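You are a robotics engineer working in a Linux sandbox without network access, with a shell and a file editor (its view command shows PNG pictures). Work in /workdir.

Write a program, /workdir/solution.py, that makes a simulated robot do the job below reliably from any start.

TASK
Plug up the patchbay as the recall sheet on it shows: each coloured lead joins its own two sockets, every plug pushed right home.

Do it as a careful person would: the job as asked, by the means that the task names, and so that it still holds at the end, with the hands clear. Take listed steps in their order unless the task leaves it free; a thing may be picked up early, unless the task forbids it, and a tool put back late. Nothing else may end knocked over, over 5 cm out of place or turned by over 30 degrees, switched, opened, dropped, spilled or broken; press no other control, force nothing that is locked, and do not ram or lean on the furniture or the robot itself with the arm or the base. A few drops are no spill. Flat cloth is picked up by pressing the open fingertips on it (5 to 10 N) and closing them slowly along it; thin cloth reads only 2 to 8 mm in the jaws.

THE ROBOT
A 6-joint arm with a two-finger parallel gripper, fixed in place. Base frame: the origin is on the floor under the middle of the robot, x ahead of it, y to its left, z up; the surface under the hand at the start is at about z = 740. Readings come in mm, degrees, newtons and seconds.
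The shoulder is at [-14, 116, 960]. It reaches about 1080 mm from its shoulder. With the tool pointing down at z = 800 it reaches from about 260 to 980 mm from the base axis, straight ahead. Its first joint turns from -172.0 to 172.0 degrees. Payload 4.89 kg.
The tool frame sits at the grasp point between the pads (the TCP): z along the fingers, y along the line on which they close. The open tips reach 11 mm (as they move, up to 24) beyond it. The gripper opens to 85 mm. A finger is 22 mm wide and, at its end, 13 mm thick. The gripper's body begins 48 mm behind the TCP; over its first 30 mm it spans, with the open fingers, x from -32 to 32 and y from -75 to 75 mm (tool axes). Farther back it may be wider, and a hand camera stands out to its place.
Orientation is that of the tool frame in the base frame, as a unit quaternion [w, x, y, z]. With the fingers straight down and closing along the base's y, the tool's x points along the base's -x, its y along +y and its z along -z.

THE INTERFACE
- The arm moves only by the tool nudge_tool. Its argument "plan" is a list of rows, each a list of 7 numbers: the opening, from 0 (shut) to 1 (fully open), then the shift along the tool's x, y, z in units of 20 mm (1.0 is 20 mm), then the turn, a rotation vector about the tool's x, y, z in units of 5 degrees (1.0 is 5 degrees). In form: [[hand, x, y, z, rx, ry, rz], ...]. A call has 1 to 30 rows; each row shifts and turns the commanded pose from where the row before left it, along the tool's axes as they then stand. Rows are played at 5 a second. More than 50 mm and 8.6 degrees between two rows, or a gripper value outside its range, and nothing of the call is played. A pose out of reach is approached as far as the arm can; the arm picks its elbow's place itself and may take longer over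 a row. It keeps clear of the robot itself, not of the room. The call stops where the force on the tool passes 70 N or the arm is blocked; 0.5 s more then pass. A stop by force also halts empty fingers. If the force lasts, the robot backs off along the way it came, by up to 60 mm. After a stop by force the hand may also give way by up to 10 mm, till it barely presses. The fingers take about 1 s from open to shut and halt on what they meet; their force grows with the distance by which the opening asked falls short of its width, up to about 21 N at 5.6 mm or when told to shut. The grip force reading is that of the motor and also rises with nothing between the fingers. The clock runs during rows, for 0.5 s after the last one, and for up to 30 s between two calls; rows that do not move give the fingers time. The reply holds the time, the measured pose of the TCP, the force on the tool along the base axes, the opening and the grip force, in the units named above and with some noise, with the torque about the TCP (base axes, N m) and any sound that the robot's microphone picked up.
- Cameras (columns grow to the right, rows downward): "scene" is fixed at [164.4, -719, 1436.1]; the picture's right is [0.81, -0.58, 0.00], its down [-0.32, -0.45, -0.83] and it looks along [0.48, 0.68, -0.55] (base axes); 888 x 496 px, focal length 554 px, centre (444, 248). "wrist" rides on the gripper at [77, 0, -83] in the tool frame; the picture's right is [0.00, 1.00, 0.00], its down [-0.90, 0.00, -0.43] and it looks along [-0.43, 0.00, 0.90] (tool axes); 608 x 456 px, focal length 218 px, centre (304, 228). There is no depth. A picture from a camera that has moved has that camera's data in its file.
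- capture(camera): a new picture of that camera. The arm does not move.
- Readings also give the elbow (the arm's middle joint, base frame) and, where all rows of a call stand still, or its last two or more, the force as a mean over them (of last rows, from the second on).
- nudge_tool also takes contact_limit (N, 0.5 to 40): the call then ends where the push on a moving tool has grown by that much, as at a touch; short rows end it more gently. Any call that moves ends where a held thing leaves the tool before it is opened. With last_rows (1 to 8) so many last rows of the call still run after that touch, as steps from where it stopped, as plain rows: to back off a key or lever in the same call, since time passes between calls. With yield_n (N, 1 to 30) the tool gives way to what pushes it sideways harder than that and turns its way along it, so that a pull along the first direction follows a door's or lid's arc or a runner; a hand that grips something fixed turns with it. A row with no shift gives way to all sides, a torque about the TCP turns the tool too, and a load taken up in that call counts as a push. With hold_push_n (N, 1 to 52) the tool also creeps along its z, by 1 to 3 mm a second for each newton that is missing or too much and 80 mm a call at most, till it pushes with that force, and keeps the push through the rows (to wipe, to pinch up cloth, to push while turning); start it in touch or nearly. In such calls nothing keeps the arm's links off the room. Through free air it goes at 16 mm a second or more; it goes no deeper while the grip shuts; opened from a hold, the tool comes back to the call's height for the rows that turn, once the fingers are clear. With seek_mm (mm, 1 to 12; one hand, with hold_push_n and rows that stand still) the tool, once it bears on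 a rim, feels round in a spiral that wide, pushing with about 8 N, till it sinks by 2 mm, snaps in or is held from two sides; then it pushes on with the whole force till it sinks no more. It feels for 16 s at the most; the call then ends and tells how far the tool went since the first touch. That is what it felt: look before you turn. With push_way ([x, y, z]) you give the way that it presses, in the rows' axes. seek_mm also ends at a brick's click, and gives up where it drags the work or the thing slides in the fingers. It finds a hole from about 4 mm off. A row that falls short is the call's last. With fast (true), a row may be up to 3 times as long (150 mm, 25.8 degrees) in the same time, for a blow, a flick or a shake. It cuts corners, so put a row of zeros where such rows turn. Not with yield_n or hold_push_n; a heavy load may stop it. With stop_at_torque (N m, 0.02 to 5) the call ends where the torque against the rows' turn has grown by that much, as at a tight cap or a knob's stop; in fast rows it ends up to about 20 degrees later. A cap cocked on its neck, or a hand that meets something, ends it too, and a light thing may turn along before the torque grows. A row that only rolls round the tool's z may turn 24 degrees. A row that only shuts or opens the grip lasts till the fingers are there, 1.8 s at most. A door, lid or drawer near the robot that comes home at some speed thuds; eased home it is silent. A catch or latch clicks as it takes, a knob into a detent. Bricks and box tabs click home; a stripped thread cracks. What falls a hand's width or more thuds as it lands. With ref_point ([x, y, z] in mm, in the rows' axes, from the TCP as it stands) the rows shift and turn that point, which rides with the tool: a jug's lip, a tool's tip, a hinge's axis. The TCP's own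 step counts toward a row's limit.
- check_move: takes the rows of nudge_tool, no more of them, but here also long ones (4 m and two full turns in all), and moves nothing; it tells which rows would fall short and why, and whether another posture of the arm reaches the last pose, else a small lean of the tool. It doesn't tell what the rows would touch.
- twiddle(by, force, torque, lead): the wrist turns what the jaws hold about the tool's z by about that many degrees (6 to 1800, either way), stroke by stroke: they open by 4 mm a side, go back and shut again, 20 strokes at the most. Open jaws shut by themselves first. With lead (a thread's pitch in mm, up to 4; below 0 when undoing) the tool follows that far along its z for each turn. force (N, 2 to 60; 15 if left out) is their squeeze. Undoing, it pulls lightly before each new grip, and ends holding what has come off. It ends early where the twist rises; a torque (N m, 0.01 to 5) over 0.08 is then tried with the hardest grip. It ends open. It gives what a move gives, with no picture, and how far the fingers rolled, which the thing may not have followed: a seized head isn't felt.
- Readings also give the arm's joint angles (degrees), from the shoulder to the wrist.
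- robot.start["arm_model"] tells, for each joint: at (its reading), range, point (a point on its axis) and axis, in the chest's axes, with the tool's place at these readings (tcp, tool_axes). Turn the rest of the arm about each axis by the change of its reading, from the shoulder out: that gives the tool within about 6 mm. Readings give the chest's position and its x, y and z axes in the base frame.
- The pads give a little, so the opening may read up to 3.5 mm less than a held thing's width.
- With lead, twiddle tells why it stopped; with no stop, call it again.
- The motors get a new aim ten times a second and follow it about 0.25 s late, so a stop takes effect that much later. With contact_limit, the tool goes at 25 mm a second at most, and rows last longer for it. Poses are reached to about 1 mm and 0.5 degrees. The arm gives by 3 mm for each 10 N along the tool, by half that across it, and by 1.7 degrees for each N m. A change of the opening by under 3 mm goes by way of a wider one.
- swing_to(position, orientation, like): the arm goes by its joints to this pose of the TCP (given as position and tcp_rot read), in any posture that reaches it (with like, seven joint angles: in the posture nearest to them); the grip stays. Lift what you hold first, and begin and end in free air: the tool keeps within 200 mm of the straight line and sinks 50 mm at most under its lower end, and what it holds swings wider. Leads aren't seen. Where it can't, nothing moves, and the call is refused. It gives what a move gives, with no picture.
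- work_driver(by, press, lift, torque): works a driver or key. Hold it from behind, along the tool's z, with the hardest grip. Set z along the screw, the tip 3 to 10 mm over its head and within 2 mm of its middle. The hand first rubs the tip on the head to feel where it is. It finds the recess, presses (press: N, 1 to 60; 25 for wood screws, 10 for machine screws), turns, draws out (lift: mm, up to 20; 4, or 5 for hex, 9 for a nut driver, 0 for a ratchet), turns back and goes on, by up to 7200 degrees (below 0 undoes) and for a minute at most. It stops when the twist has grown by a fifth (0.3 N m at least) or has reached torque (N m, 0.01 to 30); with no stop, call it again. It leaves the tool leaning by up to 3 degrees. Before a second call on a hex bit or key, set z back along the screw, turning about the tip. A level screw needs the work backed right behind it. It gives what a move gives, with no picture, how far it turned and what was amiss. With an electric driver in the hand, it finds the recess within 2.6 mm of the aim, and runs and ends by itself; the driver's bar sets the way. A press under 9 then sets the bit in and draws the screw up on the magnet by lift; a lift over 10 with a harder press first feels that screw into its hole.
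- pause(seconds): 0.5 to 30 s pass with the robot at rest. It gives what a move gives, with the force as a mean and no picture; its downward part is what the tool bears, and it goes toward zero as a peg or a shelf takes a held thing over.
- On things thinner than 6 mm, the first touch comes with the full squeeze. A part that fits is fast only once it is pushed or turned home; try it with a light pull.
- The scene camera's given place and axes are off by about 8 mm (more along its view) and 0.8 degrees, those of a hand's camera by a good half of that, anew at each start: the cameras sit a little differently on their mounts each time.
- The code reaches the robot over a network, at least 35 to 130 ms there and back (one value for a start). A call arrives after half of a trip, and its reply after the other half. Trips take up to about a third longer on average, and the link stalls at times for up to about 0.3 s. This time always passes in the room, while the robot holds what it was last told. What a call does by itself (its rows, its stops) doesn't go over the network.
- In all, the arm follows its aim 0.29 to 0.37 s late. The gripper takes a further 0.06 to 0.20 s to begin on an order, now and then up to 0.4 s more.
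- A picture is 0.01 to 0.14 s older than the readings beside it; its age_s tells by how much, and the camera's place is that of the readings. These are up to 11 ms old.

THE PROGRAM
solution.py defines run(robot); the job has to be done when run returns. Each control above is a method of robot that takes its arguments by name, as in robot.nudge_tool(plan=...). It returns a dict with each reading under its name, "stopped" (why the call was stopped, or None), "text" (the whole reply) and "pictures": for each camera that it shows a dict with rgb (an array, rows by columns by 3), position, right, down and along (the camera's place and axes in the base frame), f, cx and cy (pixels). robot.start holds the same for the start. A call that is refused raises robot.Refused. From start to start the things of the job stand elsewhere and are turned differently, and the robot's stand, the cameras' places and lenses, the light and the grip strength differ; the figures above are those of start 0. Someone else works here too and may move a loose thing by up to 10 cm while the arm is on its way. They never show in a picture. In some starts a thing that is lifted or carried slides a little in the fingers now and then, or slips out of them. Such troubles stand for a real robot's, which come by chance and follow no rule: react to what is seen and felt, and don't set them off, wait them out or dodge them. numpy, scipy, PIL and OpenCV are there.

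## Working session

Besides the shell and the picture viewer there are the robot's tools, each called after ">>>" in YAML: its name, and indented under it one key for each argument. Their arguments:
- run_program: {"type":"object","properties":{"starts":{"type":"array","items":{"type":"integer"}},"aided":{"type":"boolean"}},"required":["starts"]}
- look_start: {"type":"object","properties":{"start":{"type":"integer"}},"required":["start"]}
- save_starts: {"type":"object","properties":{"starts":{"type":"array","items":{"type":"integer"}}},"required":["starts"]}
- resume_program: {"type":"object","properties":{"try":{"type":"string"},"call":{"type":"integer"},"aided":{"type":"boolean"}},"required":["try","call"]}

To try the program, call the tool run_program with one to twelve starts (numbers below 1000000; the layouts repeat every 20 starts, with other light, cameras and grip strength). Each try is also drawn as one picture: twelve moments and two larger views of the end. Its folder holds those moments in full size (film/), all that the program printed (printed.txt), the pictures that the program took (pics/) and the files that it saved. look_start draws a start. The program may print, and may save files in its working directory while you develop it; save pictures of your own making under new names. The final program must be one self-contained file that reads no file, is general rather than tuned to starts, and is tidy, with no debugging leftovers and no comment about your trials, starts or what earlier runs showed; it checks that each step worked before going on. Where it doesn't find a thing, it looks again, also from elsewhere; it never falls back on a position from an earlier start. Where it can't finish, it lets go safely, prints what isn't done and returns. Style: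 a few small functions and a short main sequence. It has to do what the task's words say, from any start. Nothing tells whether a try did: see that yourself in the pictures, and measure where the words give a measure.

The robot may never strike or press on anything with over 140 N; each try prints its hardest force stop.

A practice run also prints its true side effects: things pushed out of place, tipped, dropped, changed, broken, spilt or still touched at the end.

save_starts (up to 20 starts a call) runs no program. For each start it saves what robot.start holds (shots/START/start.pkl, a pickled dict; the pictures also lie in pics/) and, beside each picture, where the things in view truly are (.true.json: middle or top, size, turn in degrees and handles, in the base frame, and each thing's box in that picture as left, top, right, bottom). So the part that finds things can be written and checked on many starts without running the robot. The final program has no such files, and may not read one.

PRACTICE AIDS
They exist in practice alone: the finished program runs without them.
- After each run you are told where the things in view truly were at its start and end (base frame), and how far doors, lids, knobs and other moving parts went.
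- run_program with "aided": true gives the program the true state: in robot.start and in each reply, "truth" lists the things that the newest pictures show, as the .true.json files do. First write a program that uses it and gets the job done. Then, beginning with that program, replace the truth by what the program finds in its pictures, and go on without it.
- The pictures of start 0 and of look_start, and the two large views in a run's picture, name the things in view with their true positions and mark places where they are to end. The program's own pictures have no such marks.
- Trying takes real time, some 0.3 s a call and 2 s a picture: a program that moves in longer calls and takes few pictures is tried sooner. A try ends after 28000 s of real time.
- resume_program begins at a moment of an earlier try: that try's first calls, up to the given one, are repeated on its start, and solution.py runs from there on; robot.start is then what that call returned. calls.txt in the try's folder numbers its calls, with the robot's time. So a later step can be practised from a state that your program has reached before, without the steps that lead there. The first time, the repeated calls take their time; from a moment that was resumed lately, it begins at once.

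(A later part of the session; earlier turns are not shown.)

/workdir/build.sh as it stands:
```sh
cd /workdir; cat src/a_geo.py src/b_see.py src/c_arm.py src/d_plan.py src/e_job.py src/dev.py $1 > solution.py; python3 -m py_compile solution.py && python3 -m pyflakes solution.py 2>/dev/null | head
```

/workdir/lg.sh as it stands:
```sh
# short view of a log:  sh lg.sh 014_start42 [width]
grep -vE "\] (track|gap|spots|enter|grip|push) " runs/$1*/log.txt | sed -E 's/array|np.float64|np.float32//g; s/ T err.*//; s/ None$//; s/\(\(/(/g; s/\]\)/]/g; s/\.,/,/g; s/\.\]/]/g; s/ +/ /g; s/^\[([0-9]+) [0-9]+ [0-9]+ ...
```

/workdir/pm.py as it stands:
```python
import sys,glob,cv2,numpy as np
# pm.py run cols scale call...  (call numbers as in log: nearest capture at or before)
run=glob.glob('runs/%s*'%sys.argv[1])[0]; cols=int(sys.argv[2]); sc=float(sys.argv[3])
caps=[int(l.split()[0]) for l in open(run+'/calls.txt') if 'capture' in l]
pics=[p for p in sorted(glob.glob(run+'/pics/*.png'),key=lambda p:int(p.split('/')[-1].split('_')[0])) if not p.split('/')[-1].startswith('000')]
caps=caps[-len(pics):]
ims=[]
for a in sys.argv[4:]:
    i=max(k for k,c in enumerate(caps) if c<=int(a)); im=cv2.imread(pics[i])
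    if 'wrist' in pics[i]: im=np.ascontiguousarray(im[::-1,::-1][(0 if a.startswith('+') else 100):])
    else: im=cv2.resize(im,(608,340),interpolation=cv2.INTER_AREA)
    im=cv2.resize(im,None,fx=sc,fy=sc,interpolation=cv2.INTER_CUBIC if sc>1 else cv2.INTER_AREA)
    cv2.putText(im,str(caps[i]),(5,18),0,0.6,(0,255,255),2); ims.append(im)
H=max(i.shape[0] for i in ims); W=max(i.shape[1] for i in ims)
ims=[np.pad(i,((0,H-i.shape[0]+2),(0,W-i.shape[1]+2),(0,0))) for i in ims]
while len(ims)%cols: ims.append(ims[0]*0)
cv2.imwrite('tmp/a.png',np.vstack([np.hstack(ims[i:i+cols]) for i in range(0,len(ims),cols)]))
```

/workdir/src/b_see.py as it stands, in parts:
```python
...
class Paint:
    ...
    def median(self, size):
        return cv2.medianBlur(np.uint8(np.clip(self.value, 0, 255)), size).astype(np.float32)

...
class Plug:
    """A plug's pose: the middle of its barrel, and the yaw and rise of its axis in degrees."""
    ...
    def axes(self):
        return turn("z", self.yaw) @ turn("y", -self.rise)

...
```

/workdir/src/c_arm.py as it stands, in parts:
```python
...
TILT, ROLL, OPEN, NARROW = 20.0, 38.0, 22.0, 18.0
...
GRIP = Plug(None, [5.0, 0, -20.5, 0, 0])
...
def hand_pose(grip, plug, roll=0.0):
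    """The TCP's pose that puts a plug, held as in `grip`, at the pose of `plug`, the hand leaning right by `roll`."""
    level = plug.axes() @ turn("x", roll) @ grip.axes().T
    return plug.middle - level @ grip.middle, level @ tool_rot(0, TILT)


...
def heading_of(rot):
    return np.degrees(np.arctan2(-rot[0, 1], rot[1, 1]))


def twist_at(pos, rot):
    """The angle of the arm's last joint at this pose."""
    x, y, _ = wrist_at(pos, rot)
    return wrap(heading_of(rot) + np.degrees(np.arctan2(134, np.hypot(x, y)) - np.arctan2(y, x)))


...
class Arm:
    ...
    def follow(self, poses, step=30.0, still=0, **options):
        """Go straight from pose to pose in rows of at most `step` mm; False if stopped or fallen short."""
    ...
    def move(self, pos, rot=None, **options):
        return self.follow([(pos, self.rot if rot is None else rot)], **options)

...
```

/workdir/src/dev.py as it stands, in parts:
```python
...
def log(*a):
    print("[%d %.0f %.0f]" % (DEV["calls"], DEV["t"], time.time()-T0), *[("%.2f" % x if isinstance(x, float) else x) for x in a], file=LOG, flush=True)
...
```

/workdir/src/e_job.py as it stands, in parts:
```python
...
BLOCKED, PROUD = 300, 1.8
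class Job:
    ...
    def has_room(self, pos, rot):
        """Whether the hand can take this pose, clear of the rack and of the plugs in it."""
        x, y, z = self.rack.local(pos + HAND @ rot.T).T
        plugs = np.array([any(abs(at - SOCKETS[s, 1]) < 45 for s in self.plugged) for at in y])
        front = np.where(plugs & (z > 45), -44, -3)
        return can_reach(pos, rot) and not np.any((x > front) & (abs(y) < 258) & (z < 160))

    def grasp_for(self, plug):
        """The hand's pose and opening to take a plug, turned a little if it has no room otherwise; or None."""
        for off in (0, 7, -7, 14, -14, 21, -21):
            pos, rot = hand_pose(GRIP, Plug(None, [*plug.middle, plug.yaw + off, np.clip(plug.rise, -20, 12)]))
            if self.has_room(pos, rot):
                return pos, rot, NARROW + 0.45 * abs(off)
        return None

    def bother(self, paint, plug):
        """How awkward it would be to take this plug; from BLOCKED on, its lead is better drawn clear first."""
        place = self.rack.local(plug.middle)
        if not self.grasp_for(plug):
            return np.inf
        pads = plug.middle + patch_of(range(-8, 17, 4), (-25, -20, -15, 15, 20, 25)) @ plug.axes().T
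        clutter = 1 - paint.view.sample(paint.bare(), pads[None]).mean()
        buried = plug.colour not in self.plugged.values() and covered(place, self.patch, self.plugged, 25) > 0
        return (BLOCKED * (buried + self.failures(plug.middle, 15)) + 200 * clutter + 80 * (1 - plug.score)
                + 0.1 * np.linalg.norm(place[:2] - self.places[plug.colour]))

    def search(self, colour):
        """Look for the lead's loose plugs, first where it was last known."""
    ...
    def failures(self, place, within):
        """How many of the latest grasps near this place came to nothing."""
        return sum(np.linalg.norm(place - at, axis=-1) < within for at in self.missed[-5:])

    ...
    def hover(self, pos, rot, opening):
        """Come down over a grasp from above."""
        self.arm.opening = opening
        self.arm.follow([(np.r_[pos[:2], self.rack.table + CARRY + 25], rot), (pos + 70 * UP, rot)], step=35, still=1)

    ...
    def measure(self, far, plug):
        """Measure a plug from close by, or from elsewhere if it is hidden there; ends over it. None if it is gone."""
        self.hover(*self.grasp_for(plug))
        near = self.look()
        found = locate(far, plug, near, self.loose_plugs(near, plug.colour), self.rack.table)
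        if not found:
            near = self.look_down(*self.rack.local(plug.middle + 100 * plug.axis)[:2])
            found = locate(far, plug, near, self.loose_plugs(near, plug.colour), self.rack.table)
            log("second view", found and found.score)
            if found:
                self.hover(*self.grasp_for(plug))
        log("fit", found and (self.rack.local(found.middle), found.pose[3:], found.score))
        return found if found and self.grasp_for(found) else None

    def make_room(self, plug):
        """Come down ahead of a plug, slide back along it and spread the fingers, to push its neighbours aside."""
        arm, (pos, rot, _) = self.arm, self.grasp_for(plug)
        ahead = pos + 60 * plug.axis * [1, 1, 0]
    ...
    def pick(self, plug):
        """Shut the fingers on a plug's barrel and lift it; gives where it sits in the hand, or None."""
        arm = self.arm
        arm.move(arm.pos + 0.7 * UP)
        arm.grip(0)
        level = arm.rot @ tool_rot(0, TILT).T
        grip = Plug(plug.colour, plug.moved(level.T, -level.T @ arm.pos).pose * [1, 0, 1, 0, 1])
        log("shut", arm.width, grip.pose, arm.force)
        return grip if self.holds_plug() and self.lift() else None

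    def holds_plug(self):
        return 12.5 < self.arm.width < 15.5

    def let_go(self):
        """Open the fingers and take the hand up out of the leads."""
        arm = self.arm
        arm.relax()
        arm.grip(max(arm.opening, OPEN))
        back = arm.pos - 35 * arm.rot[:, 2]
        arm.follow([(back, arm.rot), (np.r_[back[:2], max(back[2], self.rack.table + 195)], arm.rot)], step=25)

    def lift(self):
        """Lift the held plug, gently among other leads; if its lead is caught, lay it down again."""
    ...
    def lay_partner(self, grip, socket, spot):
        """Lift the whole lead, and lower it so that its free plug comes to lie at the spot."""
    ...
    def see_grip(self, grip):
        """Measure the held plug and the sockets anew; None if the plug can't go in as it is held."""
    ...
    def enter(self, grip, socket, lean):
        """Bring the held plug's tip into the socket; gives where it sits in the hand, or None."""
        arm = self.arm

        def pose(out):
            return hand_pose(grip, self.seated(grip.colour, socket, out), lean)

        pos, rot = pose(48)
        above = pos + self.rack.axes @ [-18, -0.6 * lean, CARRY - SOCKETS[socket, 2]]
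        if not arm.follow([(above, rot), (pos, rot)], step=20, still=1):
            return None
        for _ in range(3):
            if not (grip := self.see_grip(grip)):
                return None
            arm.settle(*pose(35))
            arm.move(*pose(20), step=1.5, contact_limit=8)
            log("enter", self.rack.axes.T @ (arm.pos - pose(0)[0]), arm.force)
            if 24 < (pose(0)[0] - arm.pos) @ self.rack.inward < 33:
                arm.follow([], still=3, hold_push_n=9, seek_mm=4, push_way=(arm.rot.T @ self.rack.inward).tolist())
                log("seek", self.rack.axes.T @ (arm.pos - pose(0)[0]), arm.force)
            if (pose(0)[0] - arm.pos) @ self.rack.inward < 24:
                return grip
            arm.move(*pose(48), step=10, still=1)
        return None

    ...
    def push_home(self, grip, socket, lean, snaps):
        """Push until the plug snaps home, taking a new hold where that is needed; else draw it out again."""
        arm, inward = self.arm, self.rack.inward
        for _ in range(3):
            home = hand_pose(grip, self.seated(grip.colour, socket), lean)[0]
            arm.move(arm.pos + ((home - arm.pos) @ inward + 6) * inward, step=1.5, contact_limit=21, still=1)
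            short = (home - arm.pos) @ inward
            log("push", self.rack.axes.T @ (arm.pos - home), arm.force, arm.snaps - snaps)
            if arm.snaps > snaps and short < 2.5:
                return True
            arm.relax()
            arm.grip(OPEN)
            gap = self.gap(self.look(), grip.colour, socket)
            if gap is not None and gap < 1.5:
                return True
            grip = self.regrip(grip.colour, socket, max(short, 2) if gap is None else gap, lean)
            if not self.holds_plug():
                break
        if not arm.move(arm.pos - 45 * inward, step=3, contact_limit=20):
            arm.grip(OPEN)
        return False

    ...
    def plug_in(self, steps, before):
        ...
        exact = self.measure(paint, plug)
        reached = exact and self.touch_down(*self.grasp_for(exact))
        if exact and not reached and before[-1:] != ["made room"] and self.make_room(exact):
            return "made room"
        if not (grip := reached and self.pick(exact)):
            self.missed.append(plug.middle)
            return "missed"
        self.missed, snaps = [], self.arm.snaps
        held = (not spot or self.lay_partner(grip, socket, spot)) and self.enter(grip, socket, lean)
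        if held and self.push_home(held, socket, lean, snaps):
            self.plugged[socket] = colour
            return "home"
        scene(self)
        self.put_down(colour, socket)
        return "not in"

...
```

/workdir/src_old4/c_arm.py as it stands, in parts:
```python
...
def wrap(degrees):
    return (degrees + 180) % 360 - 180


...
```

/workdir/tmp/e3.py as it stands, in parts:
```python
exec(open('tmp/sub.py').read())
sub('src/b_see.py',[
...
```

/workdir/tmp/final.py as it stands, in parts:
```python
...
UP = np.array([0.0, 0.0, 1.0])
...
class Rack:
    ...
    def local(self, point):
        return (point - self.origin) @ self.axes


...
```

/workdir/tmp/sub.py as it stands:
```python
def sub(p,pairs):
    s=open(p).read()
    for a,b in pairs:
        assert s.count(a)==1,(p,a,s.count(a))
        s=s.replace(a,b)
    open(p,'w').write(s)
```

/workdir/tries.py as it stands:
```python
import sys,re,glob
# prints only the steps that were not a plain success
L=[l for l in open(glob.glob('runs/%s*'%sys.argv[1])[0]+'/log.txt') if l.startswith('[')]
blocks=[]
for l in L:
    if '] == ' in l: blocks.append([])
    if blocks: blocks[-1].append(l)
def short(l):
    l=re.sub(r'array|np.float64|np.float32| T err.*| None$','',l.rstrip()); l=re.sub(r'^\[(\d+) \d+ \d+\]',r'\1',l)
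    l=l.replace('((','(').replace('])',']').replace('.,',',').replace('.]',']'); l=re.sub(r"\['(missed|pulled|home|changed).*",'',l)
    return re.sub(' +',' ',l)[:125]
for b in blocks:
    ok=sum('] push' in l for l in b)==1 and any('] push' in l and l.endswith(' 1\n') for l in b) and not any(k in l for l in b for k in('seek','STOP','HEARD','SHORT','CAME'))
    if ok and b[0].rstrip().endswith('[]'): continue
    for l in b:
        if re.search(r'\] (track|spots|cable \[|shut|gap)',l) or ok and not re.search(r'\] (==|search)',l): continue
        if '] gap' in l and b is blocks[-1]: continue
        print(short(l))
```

View /workdir/tmp/a.png

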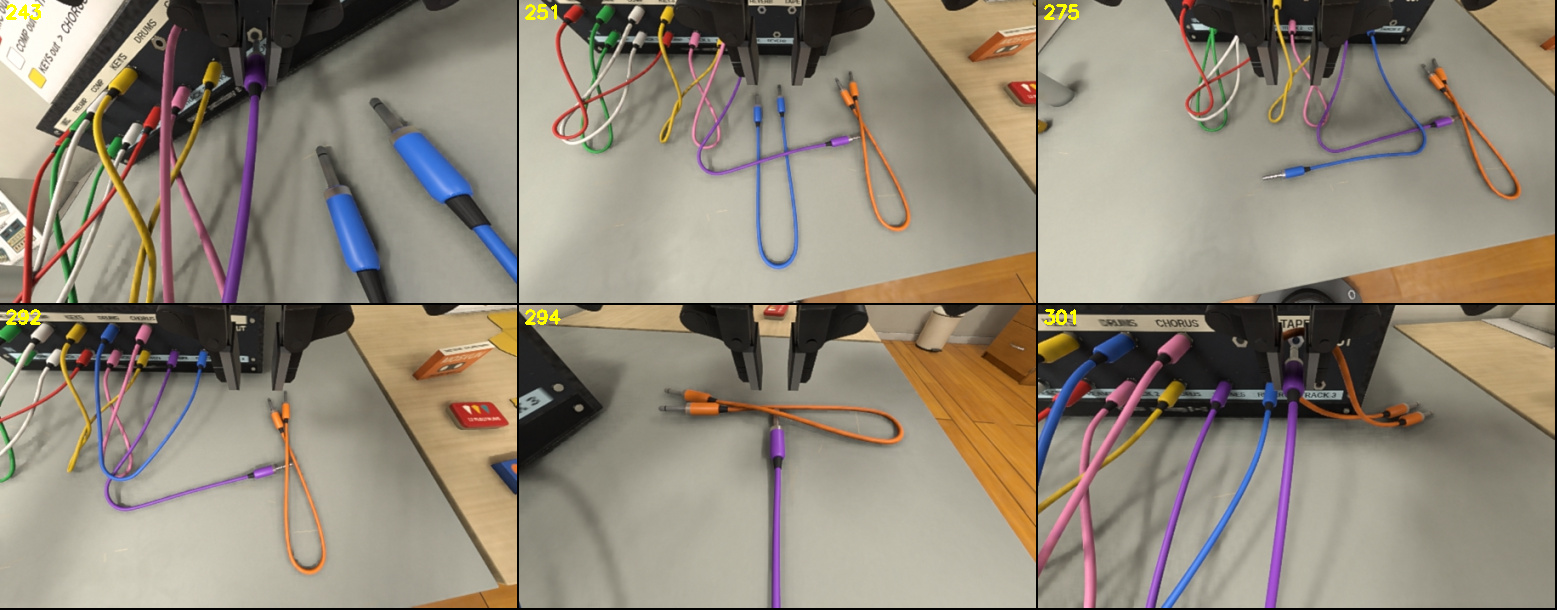

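```bash
cd /workdir; for n in 300 301 302 308; do echo "## $n"; python3 tries.py 029_start$n | grep -vE "cable shut" | cut -c1-125; done; for d in runs/029_*; do grep "\] gap" $d/log.txt | tail -24 | awk '$7>0.45{ if(!($5 in g)||$6<g[$5]) g[$5]=$6} END{for(i=0;i<16;i++) printf "%s ", (i in g)?sprintf("%.1f",g[i]):"?"; print ""}'; done; grep -c "PRESS" runs/029_*/log.txt | tr '\n' ' '
```

```text
## 300
249 == blue 14 0.00 []
253 search (-121, -70) [([-123, -46, 7], -12, 1.0, (396.0)), ([-117, -93, 7], -12, 0.82, (387.0))]
259 down [ 1.7 -0.6 0.4] [-0.9 0.1 0.7] 18.00
263 pulled [-299.4 326.5 46. ] 4.30 [1.4 0.4 0. ]
271 == blue 14 0.00 
275 search (-100, 292) [([-77, 330, 7], -4, 1.0, (5.0)), ([-148, 186, 7], -44, 0.98, (313.0))]
296 == blue 4 0.00 []
298 search (-220, -293) [([-228, -261, 7], -92, 0.9, (13.0))]
300 fit ([-228.1, -260.8, 8.7], ([-89.9, -0.2], (1.0))
302 down [ 0.2 0.8 -2.4] [0.2 0.3 2.7] 18.00
305 STOP stopped in row 7: the held thing left the tool; the commanded pose is now t
314 == blue 4 0.00 
316 search (-228, -261) [([-224, -277, 7], -92, 0.94, (64.0))]
## 301
16 == white 9 0.00 []
20 search (-95, 146) [([-105, 167, 7], 4, 0.99, (3.0)), ([-84, 125, 7], 4, 0.99, (3.0))]
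22 fit ([-83.7, 125.8, 7.4], ([ 6.2, -1.3], (1.0))
24 down [-0.1 1.5 -0.8] [0.4 1.1 0.6] 18.00
27 STOP stopped in row 7: the held thing left the tool; the commanded pose is now t
30 == white 9 0.00 
34 search (-84, 125) [([-107, 167, 7], 4, 0.99, (7.0)), ([-84, 134, 7], 12, 0.91, (327.0))]
112 == red 10 38.00 []
116 search (-72, 269) [([-51, 242, 7], -44, 0.99, (35.0)), ([-78, 239, 7], -68, 0.97, (75.0))]
118 fit ([-50. , 242.2, 7.4], ([-43.2, 0.8], (1.0))
120 down [-0.1 -0.2 8.8] [0.6 0.2 0.2] 18.00
128 == red 10 38.00 
132 search (-51, 242) [([-49, 243, 7], -44, 0.98, (312.0)), ([-79, 238, 7], -68, 0.98, (59.0))]
134 fit ([-79.9, 237.7, 8.2], ([-70.5, 5.4], (1.0))
136 down [ 0.7 -0.8 8.2] [ 0.4 -0.8 0.8] 18.00
144 == red 10 38.00 
148 search (-79, 238) [([-49, 242, 7], -44, 0.99, (315.0)), ([-79, 239, 7], -68, 0.97, (361.0))]
154 down [-0.2 0.4 0.8] [-1. 0.4 0.7] 18.00
158 pulled [-298.7 323. 42. ] 4.20 [ 0.4 1.3 -0.6]
166 == red 10 38.00 
170 search (-100, 292) [([-107, 249, 7], -20, 0.99, (5.0)), ([-92, 309, 7], -12, 0.97, (5.0))]
310 == blue 14 0.00 []
314 search (-93, -51) []
316 search (-203, -36) []
318 search (-200, -300) [([-85, -73, 7], 4, 1.0, (362.0))]
324 down [0.1 1. 0.9] [-0.3 -0.7 0.1] 18.00
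328 pulled [-300.2 324.8 46.3] 4.50 [ 0.1 -0.6 2. ]
336 == blue 14 0.00 
340 search (-100, 292) [([-112, 235, 7], -28, 0.97, (9.0)), ([-116, 271, 7], -12, 0.95, (21.0))]
358 == blue 4 0.00 []
360 search (-300, 7) [([-239, 5, 7], 108, 0.99, (53.0))]
362 fit ([-238.3, 4.9, 7.6], ([105.3, -1.4], (1.0))
364 down [-0.8 0.4 1.3] [-0.3 0.5 2.1] 18.00
367 STOP stopped in row 18: the held thing left the tool; the commanded pose is now
367 SHORT [ 464.1 -103.2 848.2] [ 463.8 -102.6 914.3] {'contact_limit': 8} [-0.4 -0.9 0.2]
376 == blue 4 0.00 
378 search (-239, 5) [([-230, 12, 7], 108, 0.96, (348.0))]
384 down [1.1 0.2 8.5] [ 1.7 -1. 2.6] 18.00
385 pulled [-210.2 -65.5 31.4] 0.00 [ 0.1 0.6 -0.6]
393 == blue 4 0.00 
395 search (-230, 12) [([-231, 12, 7], 108, 0.75, (371.0))]
401 down [ 0.5 -0.3 0.7] [ 0.2 -0.3 0.4] 18.00
405 pulled [-300.6 -236.6 44.6] 3.30 [-0.1 0.2 -0.3]
413 == blue 4 0.00 
415 search (-301, -287) []
417 search (-411, -201) []
419 search (-200, -300) []
421 search (-200, 0) []
423 search (-200, 300) []
431 down [ 0.6 -1.5 1. ] [ 0.2 -0.4 0. ] 18.00
435 pulled [-299.5 -28.1 45.4] 3.90 [-0.5 0.4 0.7]
443 == blue 4 0.00 
445 search (-300, 22) [([-310, 65, 7], 124, 0.98, (6.0))]
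## 302
188 == pink 5 0.00 []
190 search (-300, 163) [([-327, 182, 7], 108, 0.81, (18.0))]
192 fit ([-327. , 182.2, 8.4], ([108.9, -0.3], (0.9393939393939394))
194 down [ 1.5 1.2 -0.1] [-0.9 0.6 -0.3] 18.00
197 STOP stopped in row 7: the held thing left the tool; the commanded pose is now t
197 SHORT [371.3 108.6 878.9] [370.9 108.4 914.4] {} [-0.5 0.3 0.3]
206 == pink 5 0.00 
208 search (-327, 182) [([-324, 185, 7], 116, 0.75, (320.0))]
214 down [ 1.1 -3.9 0.7] [-0.2 0.3 1.3] 18.00
217 pulled [-300.4 109.1 45.4] 4.60 [ 0.5 1.3 -0.6]
225 == pink 5 0.00 
227 search (-300, 159) [([-313, 169, 7], 108, 0.77, (20.0))]
289 == blue 14 0.00 []
293 search (-119, -60) [([-125, -38, 7], -12, 0.89, (311.0)), ([-112, -83, 7], -12, 0.88, (364.0))]
299 down [-1.5 -0.2 0.9] [-0.3 -0.6 0.9] 18.00
303 pulled [-296.4 323.5 46.2] 4.50 [0. 0.5 0.5]
311 == blue 14 0.00 
315 search (-100, 292) [([-114, 238, 7], -44, 0.96, (72.0)), ([-120, 213, 7], -36, 0.95, (371.0))]
## 308
39 == white 2 0.00 []
41 search (-300, 307) [([-311, 289, 7], 100, 0.92, (32.0))]
43 fit ([-312.4, 288.6, 9.2], ([102.7, -5.8], (0.8181818181818182))
45 down [-0.3 0.3 1. ] [-0.2 0.3 2.2] 18.00
50 grip [ 4.2 0. -21.8 0. -0. ] [ 3.6 -0. -21.6 0. -0. ] 0.50 13.90
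55 enter [-31. 0.1 -0.1] [-1.6 0.9 -0.5]
56 seek [-29.8 0.6 0.3] [-6.8 0.9 -1.2]
58 grip [ 3.6 -0. -21.6 0. -0. ] [ 2.3 -0. -21.8 0. -0. ] 0.62 13.90
63 enter [-31.7 -0.2 -0.7] [-1.1 0.2 -0.2]
64 seek [-30.5 -0.9 -0.4] [-7.3 2.2 -1.9]
66 grip [ 2.3 -0. -21.8 0. -0. ] [ 1.7 -0. -22.1 0. -0. ] 0.62 13.90
71 enter [-30.9 0.2 -0.8] [-1.1 0. -0.6]
72 seek [-27. 4. -2.4] [-8. 1.6 -1.9]
88 == white 2 0.00 ['not in']
90 search (-220, 241) [([-221, 240, 7], 76, 0.86, (11.0))]
304 == blue 14 0.00 []
308 search (-138, -57) [([-126, -77, 7], 4, 0.99, (370.0))]
314 down [-0.9 1. 0.9] [ 0.2 -0.1 1. ] 18.00
318 pulled [-301.3 323.8 44.4] 4.40 [ 0.4 -0.5 0.3]
326 == blue 14 0.00 
330 search (-100, 292) [([-126, 252, 7], -28, 0.98, (6.0)), ([-88, 311, 7], -20, 0.98, (4.0))]
390 == orange 15 38.00 []
394 search (-140, -269) [([-128, -281, 7], -4, 1.0, (44.0)), ([-153, -257, 7], -12, 0.97, (69.0))]
396 fit ([-128. , -280.3, 7.8], ([-5. , -0.9], (1.0))
398 down [ 0.2 -1. 10.5] [-0.4 -1. 0.3] 18.00
401 down [ 0.5 0.7 -1.4] [-0.2 -0.2 -0.3] 22.00
403 slid [ 0.5 -1.1 -1.3] [ 0.5 -0.5 0.6]
406 == orange 15 38.00 ['made room']
410 search (-128, -281) [([-183, -244, 7], -12, 0.99, (7.0)), ([-149, -279, 7], -4, 0.97, (25.0))]
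-0.1 0.2 0.1 -0.2 0.4 -0.1 -0.2 -0.0 0.1 -0.2 0.6 -0.0 0.1 1.2 -0.2 -0.1 
0.6 0.7 0.6 0.7 0.6 0.5 0.4 0.6 0.5 0.6 0.6 0.6 0.7 0.5 0.5 0.6 
-0.3 0.8 0.5 0.7 0.7 -0.2 0.8 0.4 0.3 0.5 0.5 -0.1 0.2 -0.0 0.2 -0.2 
0.3 0.0 0.1 -0.1 0.1 -0.1 0.5 -0.0 -0.2 -0.1 0.2 0.2 0.1 0.8 0.2 0.2 
-0.3 0.2 -0.1 -0.2 -0.2 -0.6 0.0 -0.2 -0.2 -0.3 1.5 -0.3 -0.5 -0.0 -0.2 -0.3 
0.6 1.0 0.8 1.0 0.5 0.2 1.1 0.4 0.7 0.5 0.6 0.2 0.8 0.5 0.7 0.9 
0.8 1.2 1.0 0.9 0.6 0.6 ? 0.2 1.1 0.7 0.8 0.7 0.7 0.3 0.2 ? 
0.5 0.7 0.7 0.7 0.4 0.3 0.5 0.7 0.2 0.2 0.4 0.1 0.5 0.4 0.6 0.6 
-0.4 0.0 -0.2 -0.2 -0.2 -0.1 0.5 -0.1 -0.5 -0.4 0.0 -0.4 0.0 0.7 0.1 0.0 
0.2 0.6 0.2 0.2 0.1 -0.3 0.2 -0.1 0.4 0.3 0.1 -0.4 -0.1 -0.3 -0.6 -0.3 
runs/029_start300/log.txt:0 runs/029_start301/log.txt:0 runs/029_start302/log.txt:0 runs/029_start303/log.txt:0 runs/029_start304/log.txt:4 runs/029_start305/log.txt:0 runs/029_start306/log.txt:0 runs/029_start307/log.txt:0 runs/029_start308/log.txt:0 runs/029_start309/log.txt:0 
```

```bash
cd /workdir; cat > tmp/t26.py <<'E'
import glob,re,sys,numpy as np
rows=[]
for d in sorted(x for p in sys.argv[1:] for x in glob.glob('runs/%s_*'%p)):
    L=open(d+'/log.txt').read().split('\n'); push={}; gaps={}; first={}
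    for l in L:
        m=re.search(r'== (\w+) (\d+) (\S+)',l)
        if m: cur=int(m.group(2)); lean=float(m.group(3))
        if '] push' in l:
            v=[np.array(x.split(),float) for x in re.findall(r'\[([^\]]*)\]',l)[1:3]]; push[cur]=(lean,v[0],v[1],l.split()[-1],l.split()[0])
    for l in [l for l in L if '] gap' in l][-24:]:
        w=l.split()
        if float(w[6])>0.45: gaps.setdefault(int(w[4]),[]).append(float(w[5]))
    g={s:np.median(v) for s,v in gaps.items()}
    if len(g)<8: continue
    med=np.median(list(g.values()))
    for s in g:
        if s in push: rows.append((g[s]-med,d[5:],s,*push[s]))
rows.sort(key=lambda r:-r[0])
for r in rows[:16]: print('%.2f'%r[0],*r[1:])
for lean in (0,1):
  for hard in (0,1):
    a=np.array([r[0] for r in rows if (r[3]!=0)==lean and (r[5][0]<-10)==hard]); print('lean',lean,'force at end',hard,len(a),np.round(np.percentile(a,[5,50,90,99,100]),2))
E
python3 tmp/t26.py 019 021 027 028 029; grep -n "gap 10\|PRESS\|== red\|== pink" runs/029_start304/log.txt | cut -c1-70; grep -A12 "== red 10" runs/029_start304/log.txt | cut -c1-140
```

```text
7.30 019_start118 4 0.0 [-0.2  0.3  0.9] [-21.3   4.3   4.1] 1 [510
5.64 021_start122 7 0.0 [-0.6  0.3  0.2] [-0.6 -0.2  0.2] 1 [335
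2.32 019_start106 7 0.0 [-0.2 -0.1  0.1] [-18.9   2.6   1.8] 1 [294
1.82 029_start304 10 38.0 [-1.9  0.2  0.1] [-0.5 -1.1 -0.5] 1 [114
1.78 019_start116 13 38.0 [-1.7  0.  -0.2] [-0.1  0.  -0.7] 1 [272
1.57 027_start282 13 38.0 [ 1.  -0.   0.2] [ 5.  -1.6 -0.8] 1 [256
1.21 028_start268 13 38.0 [2.8 0.1 0.1] [ 8.2 -2.3 -1.1] 1 [245
1.12 021_start123 13 38.0 [ 0.8 -0.1  0.2] [ 2.9 -0.6 -1.3] 1 [271
1.11 029_start300 13 38.0 [-0.2  0.   0. ] [-2.7  1.8  2.6] 1 [246
1.09 019_start111 13 38.0 [ 0.9 -0.1 -0.1] [ 3.1 -0.3 -1.7] 1 [263
1.06 028_start245 13 38.0 [ 1.1 -1.1  0.3] [ 6.2 -1.2  2.3] 1 [234
0.93 021_start122 12 0.0 [ 1.3 -0.1  0. ] [-16.6   1.4   1.1] 1 [168
0.88 028_start125 3 0.0 [-0.4  0.2 -0.4] [ 0.  -0.6 -0.1] 1 [224
0.83 027_start254 5 0.0 [ 1.3  0.5 -0.2] [-12.2  -0.2  -1.3] 1 [278
0.79 019_start118 1 0.0 [-0.2  0.3  0.9] [-1.8  0.5  2.9] 1 [95
0.76 029_start308 13 38.0 [1.7 1.2 0.3] [ 2.1 -2.8  1.6] 1 [301
lean 0 force at end 0 163 [-0.34  0.08  0.41  0.83  5.64]
lean 0 force at end 1 288 [-0.55 -0.06  0.31  0.84  7.3 ]
lean 1 force at end 0 60 [-0.38  0.05  1.1   1.8   1.82]
lean 1 force at end 1 42 [-0.34 -0.03  0.17  0.54  0.58]
44:[96 200 416] == red 10 38.00 []
54:[116 242 506] == red 0 0.00 []
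64:[135 279 588] == pink 11 0.00 []
85:[180 366 747] gap 10 1.93 1.00
91:[182 370 754] gap 10 2.09 1.00
93:[182 370 754] PRESS AGAIN 10 1.93 None
95:[186 376 763] gap 10 1.70 1.00
101:[188 379 768] gap 10 1.94 1.00
103:[188 379 769] PRESS AGAIN 10 1.70 None
105:[192 385 777] gap 10 1.67 1.00
111:[194 389 783] gap 10 2.11 1.00
133:[239 483 983] == pink 5 0.00 []
165:[299 604 1240] gap 10 2.12 1.00
175:[301 608 1250] gap 10 1.98 1.00
178:[301 608 1251] PRESS AGAIN 10 1.98 None
183:[305 617 1262] gap 10 2.11 1.00
193:[307 622 1271] gap 10 2.00 1.00
196:[307 622 1272] PRESS AGAIN 10 2.00 None
201:[311 631 1285] gap 10 2.09 1.00
211:[313 636 1294] gap 10 1.79 0.93
272:[417 854 1791] gap 10 1.67 1.00
283:[419 859 1802] gap 10 1.51 1.00
[96 200 416] == red 10 38.00 []
[100 204 424] search (-136, 250) [(array([-138.,  231.,    7.]), 20, 1.0, np.float64(5.0)), (array([-133.,  270.,    7.]), 20, 0.99, np.floa
[100 204 424] spots {1: (np.float32(1.3324052), (-220, np.float64(255.0))), -1: (np.float32(24.493244), (-220, np.float64(-85.0)))} -> (np.f
[102 208 429] fit (array([-138.5,  231. ,    7.8]), array([19.5, -0.8]), np.float64(0.9848484848484849))
[104 213 435] down [ 0.4  0.7 -1.2] [ 0.5 -0.4  0.1] 18.00
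[106 215 437] shut 14.00 [  4.4  -0.  -20.5   0.   -0. ] [ 0.3  0.3 -0.1]
[111 229 471] track [ 876.3 -176.1  739.4    1.3]
[111 229 471] grip [  4.4  -0.  -20.5   0.   -0. ] [  4.4  -0.  -20.2   0.    2.5] 1.00 14.00 None
[113 234 485] enter [-20.7   0.3  -0.4] [-1.6  0.4  0.4]
[114 238 499] push [-1.9  0.2  0.1] [-0.5 -1.1 -0.5] 1
[116 242 506] == red 0 0.00 []
[118 244 510] search (-220, 255) [(array([-247.,  256.,    7.]), 92, 0.95, np.float64(7.0))]
[118 244 511] spots {0: (0, None)} -> (np.float64(6.511274553392658), None)
```

```bash
cd /workdir; python3 pm.py 029_start301 3 0.85 314 395 415 419 120 445
```

```text
(no output)
```

View /workdir/tmp/a.png

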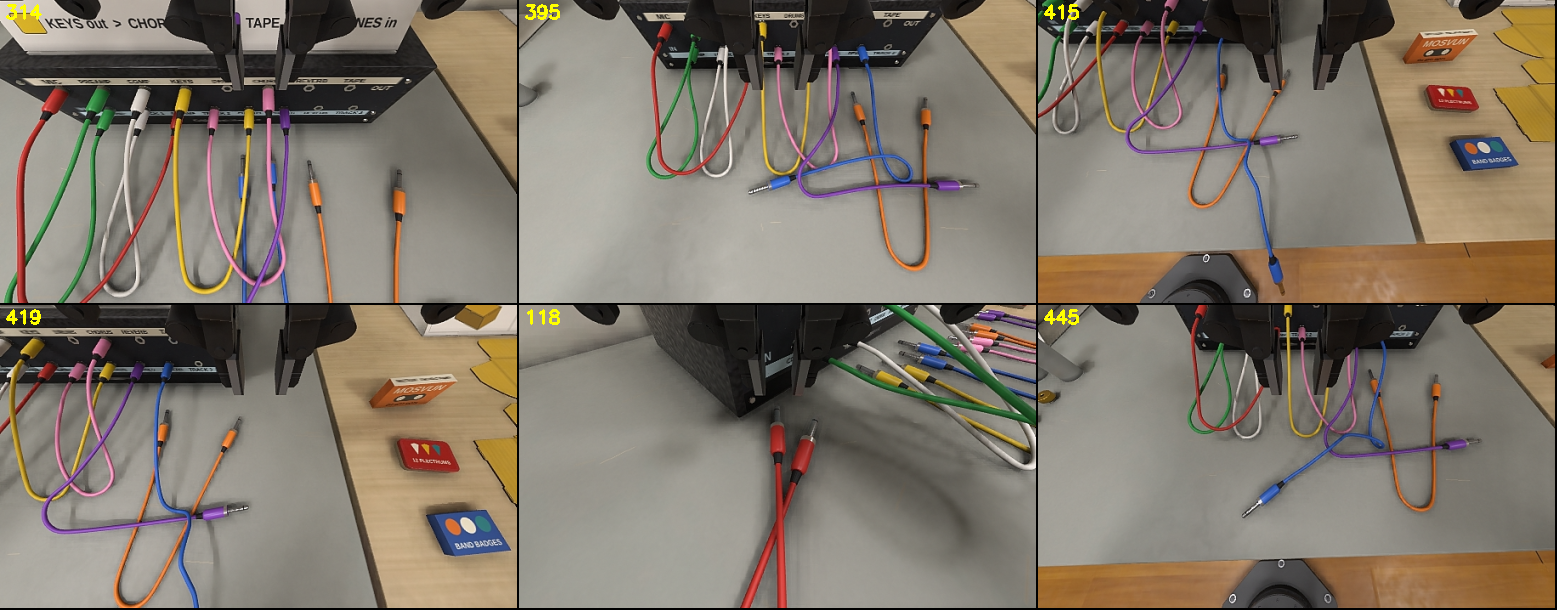

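```bash
cd /workdir; cat > tmp/e4.py <<'E'
exec(open('tmp/sub.py').read())
sub('src/c_arm.py',[
('''def twist_at(pos, rot):''','''def faces(rot, plug):
    """Whether the hand heads the way that the plug points."""
    return abs(wrap(heading_of(rot) - plug.yaw)) < 90


def twist_at(pos, rot):'''),
])
sub('src/e_job.py',[
('''        """The hand's pose and opening to take a plug, turned a little if it has no room otherwise; or None."""
        for off in (0, 7, -7, 14, -14, 21, -21):
            pos, rot = hand_pose(GRIP, Plug(None, [*plug.middle, plug.yaw + off, np.clip(plug.rise, -20, 12)]))
            if self.has_room(pos, rot):
                return pos, rot, NARROW + 0.45 * abs(off)
        return None
''','''        """The hand's pose and opening to take a plug, askew or even backward if it has no room otherwise; or None."""
        for yaw, rise in ((plug.yaw, plug.rise), (plug.yaw + 180, -plug.rise)):
            for off in (0, 7, -7, 14, -14, 21, -21):
                pos, rot = hand_pose(GRIP, Plug(None, [*plug.middle, yaw + off, np.clip(rise, -20, 12)]))
                if self.has_room(pos, rot):
                    return pos, rot, NARROW + 0.45 * abs(off)
        return None
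'''),
('''        if not self.grasp_for(plug):
            return np.inf
''','''        if not (grasp := self.grasp_for(plug)):
            return np.inf
'''),
('''        return (BLOCKED * (buried + self.failures(plug.middle, 15)) + 200 * clutter + 80 * (1 - plug.score)
                + 0.1 * np.linalg.norm(place[:2] - self.places[plug.colour]))
''','''        blocks = buried + self.failures(plug.middle, 15) + 1.5 * (not faces(grasp[1], plug))
        astray = np.linalg.norm(place[:2] - self.places[plug.colour])
        return BLOCKED * blocks + 200 * clutter + 80 * (1 - plug.score) + 0.1 * astray
'''),
('''            log("second view", found and found.score)
            if found:
                self.hover(*self.grasp_for(plug))
        log("fit", found and (self.rack.local(found.middle), found.pose[3:], found.score))
        return found if found and self.grasp_for(found) else None
''','''            log("second view", found and found.score)
        log("fit", found and (self.rack.local(found.middle), found.pose[3:], found.score))
        if not (grasp := found and self.grasp_for(found)):
            return None
        if np.linalg.norm(self.arm.pos - grasp[0]) > 110 or self.arm.rot[:, 1] @ grasp[1][:, 1] < 0.7:
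            self.let_go()
            self.hover(*grasp)
        return found
'''),
('''        return grip if self.holds_plug() and self.lift() else None
''','''        back = arm.pos - 35 * plug.axis * [1, 1, 0] + 9 * UP
        if self.holds_plug() and self.has_room(back, arm.rot):  # its tip may lie under another lead
            arm.follow([(arm.pos + 6 * UP, arm.rot), (back, arm.rot)], step=5, contact_limit=5)
        return grip if self.holds_plug() and self.lift() else None
'''),
('''        for _ in range(3):
            if not (grip := self.see_grip(grip)):''','''        for reach in (4, 6, 8):
            if not (grip := self.see_grip(grip)):'''),
('''                arm.follow([], still=3, hold_push_n=9, seek_mm=4, push_way=(arm.rot.T @ self.rack.inward).tolist())
''','''                arm.follow([], still=3, hold_push_n=9, seek_mm=reach, push_way=(arm.rot.T @ inward).tolist())
'''),
('''        """Bring the held plug's tip into the socket; gives where it sits in the hand, or None."""
        arm = self.arm
''','''        """Bring the held plug's tip into the socket; gives where it sits in the hand, or None."""
        arm, inward = self.arm, self.rack.inward
'''),
('''            if 24 < (pose(0)[0] - arm.pos) @ self.rack.inward < 33:''','''            if 24 < (pose(0)[0] - arm.pos) @ inward < 33:'''),
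('''            if (pose(0)[0] - arm.pos) @ self.rack.inward < 24:''','''            if (pose(0)[0] - arm.pos) @ inward < 24:'''),
('''            short = (home - arm.pos) @ inward
''','''            if arm.snaps > snaps and arm.force @ inward > -10:  # stopped by the catch, short of the very end
                log("stopped", self.rack.axes.T @ (arm.pos - home), arm.force)
                arm.move(arm.pos + 4.5 * inward, step=1.5, still=1)
            short = (home - arm.pos) @ inward
'''),
('''        held = (not spot or self.lay_partner(grip, socket, spot)) and self.enter(grip, socket, lean)
''','''        ready = faces(self.arm.rot, exact) and (not spot or self.lay_partner(grip, socket, spot))
        held = ready and self.enter(grip, socket, lean)
'''),
])
E
python3 tmp/e4.py; sh build.sh; sed -i 's/|shut|gap)/|shut|gap|stopped)/' tries.py; sed -i 's/(track|gap|/(track|stopped|gap|/' lg.sh
```

```text
(no output)
```

>>> run_program:
  starts: [306,304,310,311,312,313]

```text
start 306: the program ran to its end; ended at 805 s after 388 calls; force stops 0; side effects: none; picture: runs/030_start306/film.png
truly, at the start (base frame, mm): green patch lead middle [522.0, 305.0, 743.0]; green jack plug middle [655.0, 312.0, 747.0], turned -97.0 degrees; green jack plug middle [666.0, 267.0, 747.0], turned -97.0 degrees; red patch lead middle [487.0, 161.0, 743.0]; red jack plug middle [635.0, 158.0, 747.0], turned -99.0 degrees; red jack plug middle [613.0, 117.0, 747.0], turned -99.0 degrees; white patch lead middle [424.0, 6.0, 743.0]; white jack plug middle [549.0, 51.0, 747.0], turned -80.0 degrees; white jack plug middle [573.0, 10.0, 747.0], turned -80.0 degrees; yellow patch lead middle [433.0, -93.0, 743.0]; yellow jack plug middle [577.0, -55.0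, 747.0], turned -83.0 degrees; yellow jack plug middle [566.0, -101.0, 747.0], turned -83.0 degrees; blue patch lead middle [444.0, -162.0, 743.0]; blue jack plug middle [576.0, -148.0, 747.0], turned -94.0 degrees; blue jack plug middle [589.0, -193.0, 747.0], turned -94.0 degrees; pink patch lead middle [448.0, -237.0, 743.0]
truly, at the end (base frame, mm): green patch lead middle [620.0, 87.0, 791.0]; green jack plug middle [743.0, 81.0, 852.0], turned -99.0 degrees; green jack plug middle [747.0, 107.0, 802.0], turned -99.0 degrees; red patch lead middle [627.0, 110.0, 803.0]; red jack plug middle [731.0, 4.0, 802.0], turned -99.0 degrees; red jack plug middle [751.0, 133.0, 852.0], turned -99.0 degrees; white patch lead middle [611.0, 62.0, 793.0]; white jack plug middle [735.0, 30.0, 852.0], turned -99.0 degrees; white jack plug middle [739.0, 55.0, 802.0], turned -99.0 degrees; yellow patch lead middle [609.0, -22.0, 789.0]; yellow jack plug middle [727.0, -22.0, 852.0], turned -98.0 degrees; yellow jack plug middle [715.0, -98.0, 802.0], turned -99.0 degrees; blue patch lead middle [583.0, -106.0, 797.0]; blue jack plug middle [719.0, -73.0, 852.0], turned -99.0 degrees; blue jack plug middle [699.0, -201.0, 802.0], turned -99.0 degrees; pink patch lead middle [594.0, -70.0, 791.0]
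plugged 16 tries {}
Every lead is plugged as the sheet shows.

start 304: the program ran to its end; ended at 861 s after 409 calls; force stops 0; side effects: none; picture: runs/030_start304/film.png
truly, at the start (base frame, mm): green patch lead middle [712.0, 128.0, 743.0]; green jack plug middle [823.0, 201.0, 747.0], turned -66.0 degrees; green jack plug middle [856.0, 167.0, 747.0], turned -66.0 degrees; red patch lead middle [615.0, 32.0, 743.0]; red jack plug middle [749.0, 95.0, 747.0], turned -70.0 degrees; red jack plug middle [744.0, 56.0, 747.0], turned -71.0 degrees; white patch lead middle [668.0, -34.0, 743.0]; white jack plug middle [795.0, 5.0, 747.0], turned -83.0 degrees; white jack plug middle [816.0, -37.0, 747.0], turned -83.0 degrees; yellow patch lead middle [612.0, -155.0, 744.0]; yellow jack plug middle [745.0, -87.0, 747.0], turned -71.0 degrees; yellow jack plug middle [742.0, -134.0, 747.0], turned -72.0 degrees; blue patch lead middle [630.0, -195.0, 745.0]; blue jack plug middle [762.0, -182.0, 747.0], turned -91.0 degrees; blue jack plug middle [775.0, -220.0, 747.0], turned -92.0 degrees; pink patch lead middle [655.0, -299.0, 743.0]
truly, at the end (base frame, mm): green patch lead middle [735.0, -18.0, 801.0]; green jack plug middle [866.0, -34.0, 852.0], turned -89.0 degrees; green jack plug middle [866.0, -8.0, 802.0], turned -88.0 degrees; red patch lead middle [735.0, -50.0, 800.0]; red jack plug middle [865.0, 18.0, 852.0], turned -88.0 degrees; red jack plug middle [869.0, -112.0, 802.0], turned -88.0 degrees; white patch lead middle [734.0, -82.0, 810.0]; white jack plug middle [868.0, -86.0, 852.0], turned -89.0 degrees; white jack plug middle [867.0, -60.0, 802.0], turned -88.0 degrees; yellow patch lead middle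 [747.0, -155.0, 801.0]; yellow jack plug middle [872.0, -216.0, 802.0], turned -88.0 degrees; yellow jack plug middle [869.0, -138.0, 852.0], turned -88.0 degrees; blue patch lead middle [751.0, -260.0, 800.0]; blue jack plug middle [875.0, -320.0, 802.0], turned -89.0 degrees; blue jack plug middle [871.0, -190.0, 852.0], turned -88.0 degrees; pink patch lead middle [741.0, -222.0, 795.0]
plugged 16 tries {12: ['pulled', 'home'], 14: ['pulled', 'home']}
Every lead is plugged as the sheet shows.

start 310: the program ran to its end; ended at 978 s after 460 calls; force stops 0; side effects: none; picture: runs/030_start310/film.png
truly, at the start (base frame, mm): green patch lead middle [577.0, 304.0, 743.0]; green jack plug middle [710.0, 302.0, 747.0], turned -101.0 degrees; green jack plug middle [717.0, 256.0, 747.0], turned -101.0 degrees; red patch lead middle [544.0, 140.0, 745.0]; red jack plug middle [686.0, 188.0, 747.0], turned -78.0 degrees; red jack plug middle [675.0, 145.0, 747.0], turned -78.0 degrees; white patch lead middle [488.0, 89.0, 745.0]; white jack plug middle [619.0, 99.0, 747.0], turned -93.0 degrees; white jack plug middle [634.0, 57.0, 747.0], turned -95.0 degrees; yellow patch lead middle [541.0, -30.0, 743.0]; yellow jack plug middle [683.0, 15.0, 747.0], turned -80.0 degrees; yellow jack plug middle [674.0, -31.0, 747.0], turned -80.0 degrees; blue patch lead middle [510.0, -126.0, 743.0]; blue jack plug middle [644.0, -96.0, 747.0], turned -85.0 degrees; blue jack plug middle [654.0, -138.0, 747.0], turned -86.0 degrees; pink patch lead middle [516.0, -202.0, 743.0]
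truly, at the end (base frame, mm): green patch lead middle [607.0, 30.0, 806.0]; green jack plug middle [741.0, 32.0, 852.0], turned -85.0 degrees; green jack plug middle [739.0, 57.0, 802.0], turned -84.0 degrees; red patch lead middle [609.0, 7.0, 806.0]; red jack plug middle [736.0, 83.0, 852.0], turned -85.0 degrees; red jack plug middle [748.0, -46.0, 802.0], turned -85.0 degrees; white patch lead middle [614.0, -23.0, 799.0]; white jack plug middle [746.0, -20.0, 852.0], turned -85.0 degrees; white jack plug middle [743.0, 5.0, 802.0], turned -84.0 degrees; yellow patch lead middle [628.0, -98.0, 804.0]; yellow jack plug middle [758.0, -150.0, 802.0], turned -85.0 degrees; yellow jack plug middle [750.0, -72.0, 852.0], turned -84.0 degrees; blue patch lead middle [630.0, -189.0, 798.0]; blue jack plug middle [755.0, -124.0, 852.0], turned -85.0 degrees; blue jack plug middle [767.0, -253.0, 802.0], turned -85.0 degrees; pink patch lead middle [630.0, -164.0, 792.0]
plugged 16 tries {12: ['pulled', 'home'], 14: ['pulled', 'home'], 15: ['pulled', 'home']}
Every lead is plugged as the sheet shows.

start 311: the program ran to its end; ended at 915 s after 438 calls; force stops 0; side effects: none; picture: runs/030_start311/film.png
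truly, at the start (base frame, mm): green patch lead middle [402.0, 121.0, 744.0]; green jack plug middle [508.0, 196.0, 747.0], turned -65.0 degrees; green jack plug middle [547.0, 166.0, 747.0], turned -69.0 degrees; red patch lead middle [420.0, 73.0, 745.0]; red jack plug middle [570.0, 80.0, 747.0], turned -92.0 degrees; red jack plug middle [548.0, 41.0, 747.0], turned -94.0 degrees; white patch lead middle [379.0, -45.0, 743.0]; white jack plug middle [507.0, -12.0, 747.0], turned -85.0 degrees; white jack plug middle [527.0, -54.0, 747.0], turned -85.0 degrees; yellow patch lead middle [392.0, -112.0, 743.0]; yellow jack plug middle [540.0, -105.0, 747.0], turned -96.0 degrees; yellow jack plug middle [519.0, -147.0, 747.0], turned -96.0 degrees; blue patch lead middle [411.0, -197.0, 743.0]; blue jack plug middle [544.0, -190.0, 747.0], turned -97.0 degrees; blue jack plug middle [554.0, -236.0, 747.0], turned -97.0 degrees; pink patch lead middle [401.0, -320.0, 743.0]
truly, at the end (base frame, mm): green patch lead middle [521.0, 34.0, 801.0]; green jack plug middle [650.0, 8.0, 852.0], turned -94.0 degrees; green jack plug middle [652.0, 34.0, 802.0], turned -93.0 degrees; red patch lead middle [518.0, 13.0, 806.0]; red jack plug middle [646.0, -69.0, 802.0], turned 87.0 degrees; red jack plug middle [653.0, 60.0, 852.0], turned 87.0 degrees; white patch lead middle [514.0, -28.0, 811.0]; white jack plug middle [647.0, -43.0, 852.0], turned -94.0 degrees; white jack plug middle [649.0, -18.0, 802.0], turned -93.0 degrees; yellow patch lead middle [513.0, -123.0, 789.0]; yellow jack plug middle [645.0, -95.0, 852.0], turned -93.0 degrees; yellow jack plug middle [640.0, -173.0, 802.0], turned -93.0 degrees; blue patch lead middle [526.0, -193.0, 799.0];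 blue jack plug middle [634.0, -277.0, 802.0], turned 86.0 degrees; blue jack plug middle [642.0, -148.0, 852.0], turned 87.0 degrees; pink patch lead middle [512.0, -161.0, 789.0]
plugged 16 tries {10: ['pulled', 'home'], 14: ['pulled', 'made room', 'home']}
Every lead is plugged as the sheet shows.

start 312: the program ran to its end; ended at 936 s after 466 calls; force stops 0; side effects: none; picture: runs/030_start312/film.png
truly, at the start (base frame, mm): green patch lead middle [412.0, 376.0, 743.0]; green jack plug middle [539.0, 337.0, 747.0], turned -117.0 degrees; green jack plug middle [533.0, 291.0, 747.0], turned -117.0 degrees; red patch lead middle [407.0, 171.0, 745.0]; red jack plug middle [546.0, 219.0, 747.0], turned -79.0 degrees; red jack plug middle [539.0, 182.0, 747.0], turned -78.0 degrees; white patch lead middle [374.0, 128.0, 744.0]; white jack plug middle [504.0, 108.0, 747.0], turned -107.0 degrees; white jack plug middle [509.0, 63.0, 747.0], turned -107.0 degrees; yellow patch lead middle [402.0, -27.0, 743.0]; yellow jack plug middle [549.0, -8.0, 747.0], turned -91.0 degrees; yellow jack plug middle [533.0, -52.0, 747.0], turned -91.0 degrees; blue patch lead middle [423.0, -118.0, 743.0]; blue jack plug middle [553.0, -89.0, 747.0], turned -87.0 degrees; blue jack plug middle [571.0, -132.0, 747.0], turned -87.0 degrees; pink patch lead middle [432.0, -217.0, 743.0]
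truly, at the end (base frame, mm): green patch lead middle [554.0, 168.0, 813.0]; green jack plug middle [686.0, 140.0, 852.0], turned -99.0 degrees; green jack plug middle [690.0, 165.0, 802.0], turned -98.0 degrees; red patch lead middle [568.0, 162.0, 796.0]; red jack plug middle [674.0, 63.0, 802.0], turned -99.0 degrees; red jack plug middle [694.0, 191.0, 852.0], turned -96.0 degrees; white patch lead middle [546.0, 119.0, 815.0]; white jack plug middle [678.0, 89.0, 852.0], turned -99.0 degrees; white jack plug middle [682.0, 114.0, 802.0], turned -98.0 degrees; yellow patch lead middle [543.0, 38.0, 803.0]; yellow jack plug middle [659.0, -40.0, 802.0], turned -99.0 degrees; yellow jack plug middle [670.0, 37.0, 852.0], turned -98.0 degrees; blue patch lead middle [528.0, -47.0, 795.0]; blue jack plug middle [663.0, -14.0, 852.0], turned -99.0 degrees; blue jack plug middle [643.0, -143.0, 802.0], turned -99.0 degrees; pink patch lead middle [537.0, -11.0, 792.0]
plugged 16 tries {13: ['made room', 'missed', 'made room', 'missed', 'home']}
Every lead is plugged as the sheet shows.

start 313: the program ran to its end; ended at 923 s after 438 calls; force stops 1, the hardest at 70 N; side effects: none; picture: runs/030_start313/film.png
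truly, at the start (base frame, mm): green patch lead middle [569.0, 418.0, 743.0]; green jack plug middle [702.0, 388.0, 747.0], turned -129.0 degrees; green jack plug middle [686.0, 343.0, 747.0], turned -129.0 degrees; red patch lead middle [545.0, 208.0, 743.0]; red jack plug middle [677.0, 276.0, 747.0], turned -71.0 degrees; red jack plug middle [676.0, 229.0, 747.0], turned -71.0 degrees; white patch lead middle [388.0, 97.0, 743.0]; white jack plug middle [516.0, 130.0, 747.0], turned -86.0 degrees; white jack plug middle [536.0, 87.0, 747.0], turned -86.0 degrees; yellow patch lead middle [382.0, 31.0, 743.0]; yellow jack plug middle [530.0, 40.0, 747.0], turned -95.0 degrees; yellow jack plug middle [511.0, -3.0, 747.0], turned -95.0 degrees; blue patch lead middle [424.0, -72.0, 743.0]; blue jack plug middle [555.0, -52.0, 747.0], turned -91.0 degrees; blue jack plug middle [571.0, -96.0, 747.0], turned -91.0 degrees; pink patch lead middle [396.0, -213.0, 743.0]
truly, at the end (base frame, mm): green patch lead middle [558.0, 83.0, 808.0]; green jack plug middle [687.0, 77.0, 852.0], turned -100.0 degrees; green jack plug middle [691.0, 102.0, 802.0], turned -99.0 degrees; red patch lead middle [559.0, 90.0, 789.0]; red jack plug middle [696.0, 128.0, 852.0], turned -100.0 degrees; red jack plug middle [673.0, 0.0, 802.0], turned -100.0 degrees; white patch lead middle [551.0, 44.0, 799.0]; white jack plug middle [678.0, 25.0, 852.0], turned -100.0 degrees; white jack plug middle [683.0, 51.0, 802.0], turned -99.0 degrees; yellow patch lead middle [544.0, -40.0, 792.0]; yellow jack plug middle [670.0, -26.0, 852.0], turned 81.0 degrees; yellow jack plug middle [657.0, -103.0, 802.0], turned 80.0 degrees; blue patch lead middle [523.0, -119.0, 798.0]; blue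 jack plug middle [640.0, -206.0, 802.0], turned 80.0 degrees; blue jack plug middle [661.0, -77.0, 852.0], turned 80.0 degrees; pink patch lead middle [532.0, -77.0, 789.0]
plugged 16 tries {12: ['pulled', 'home'], 14: ['pulled', 'home']}
Every lead is plugged as the sheet shows.
```

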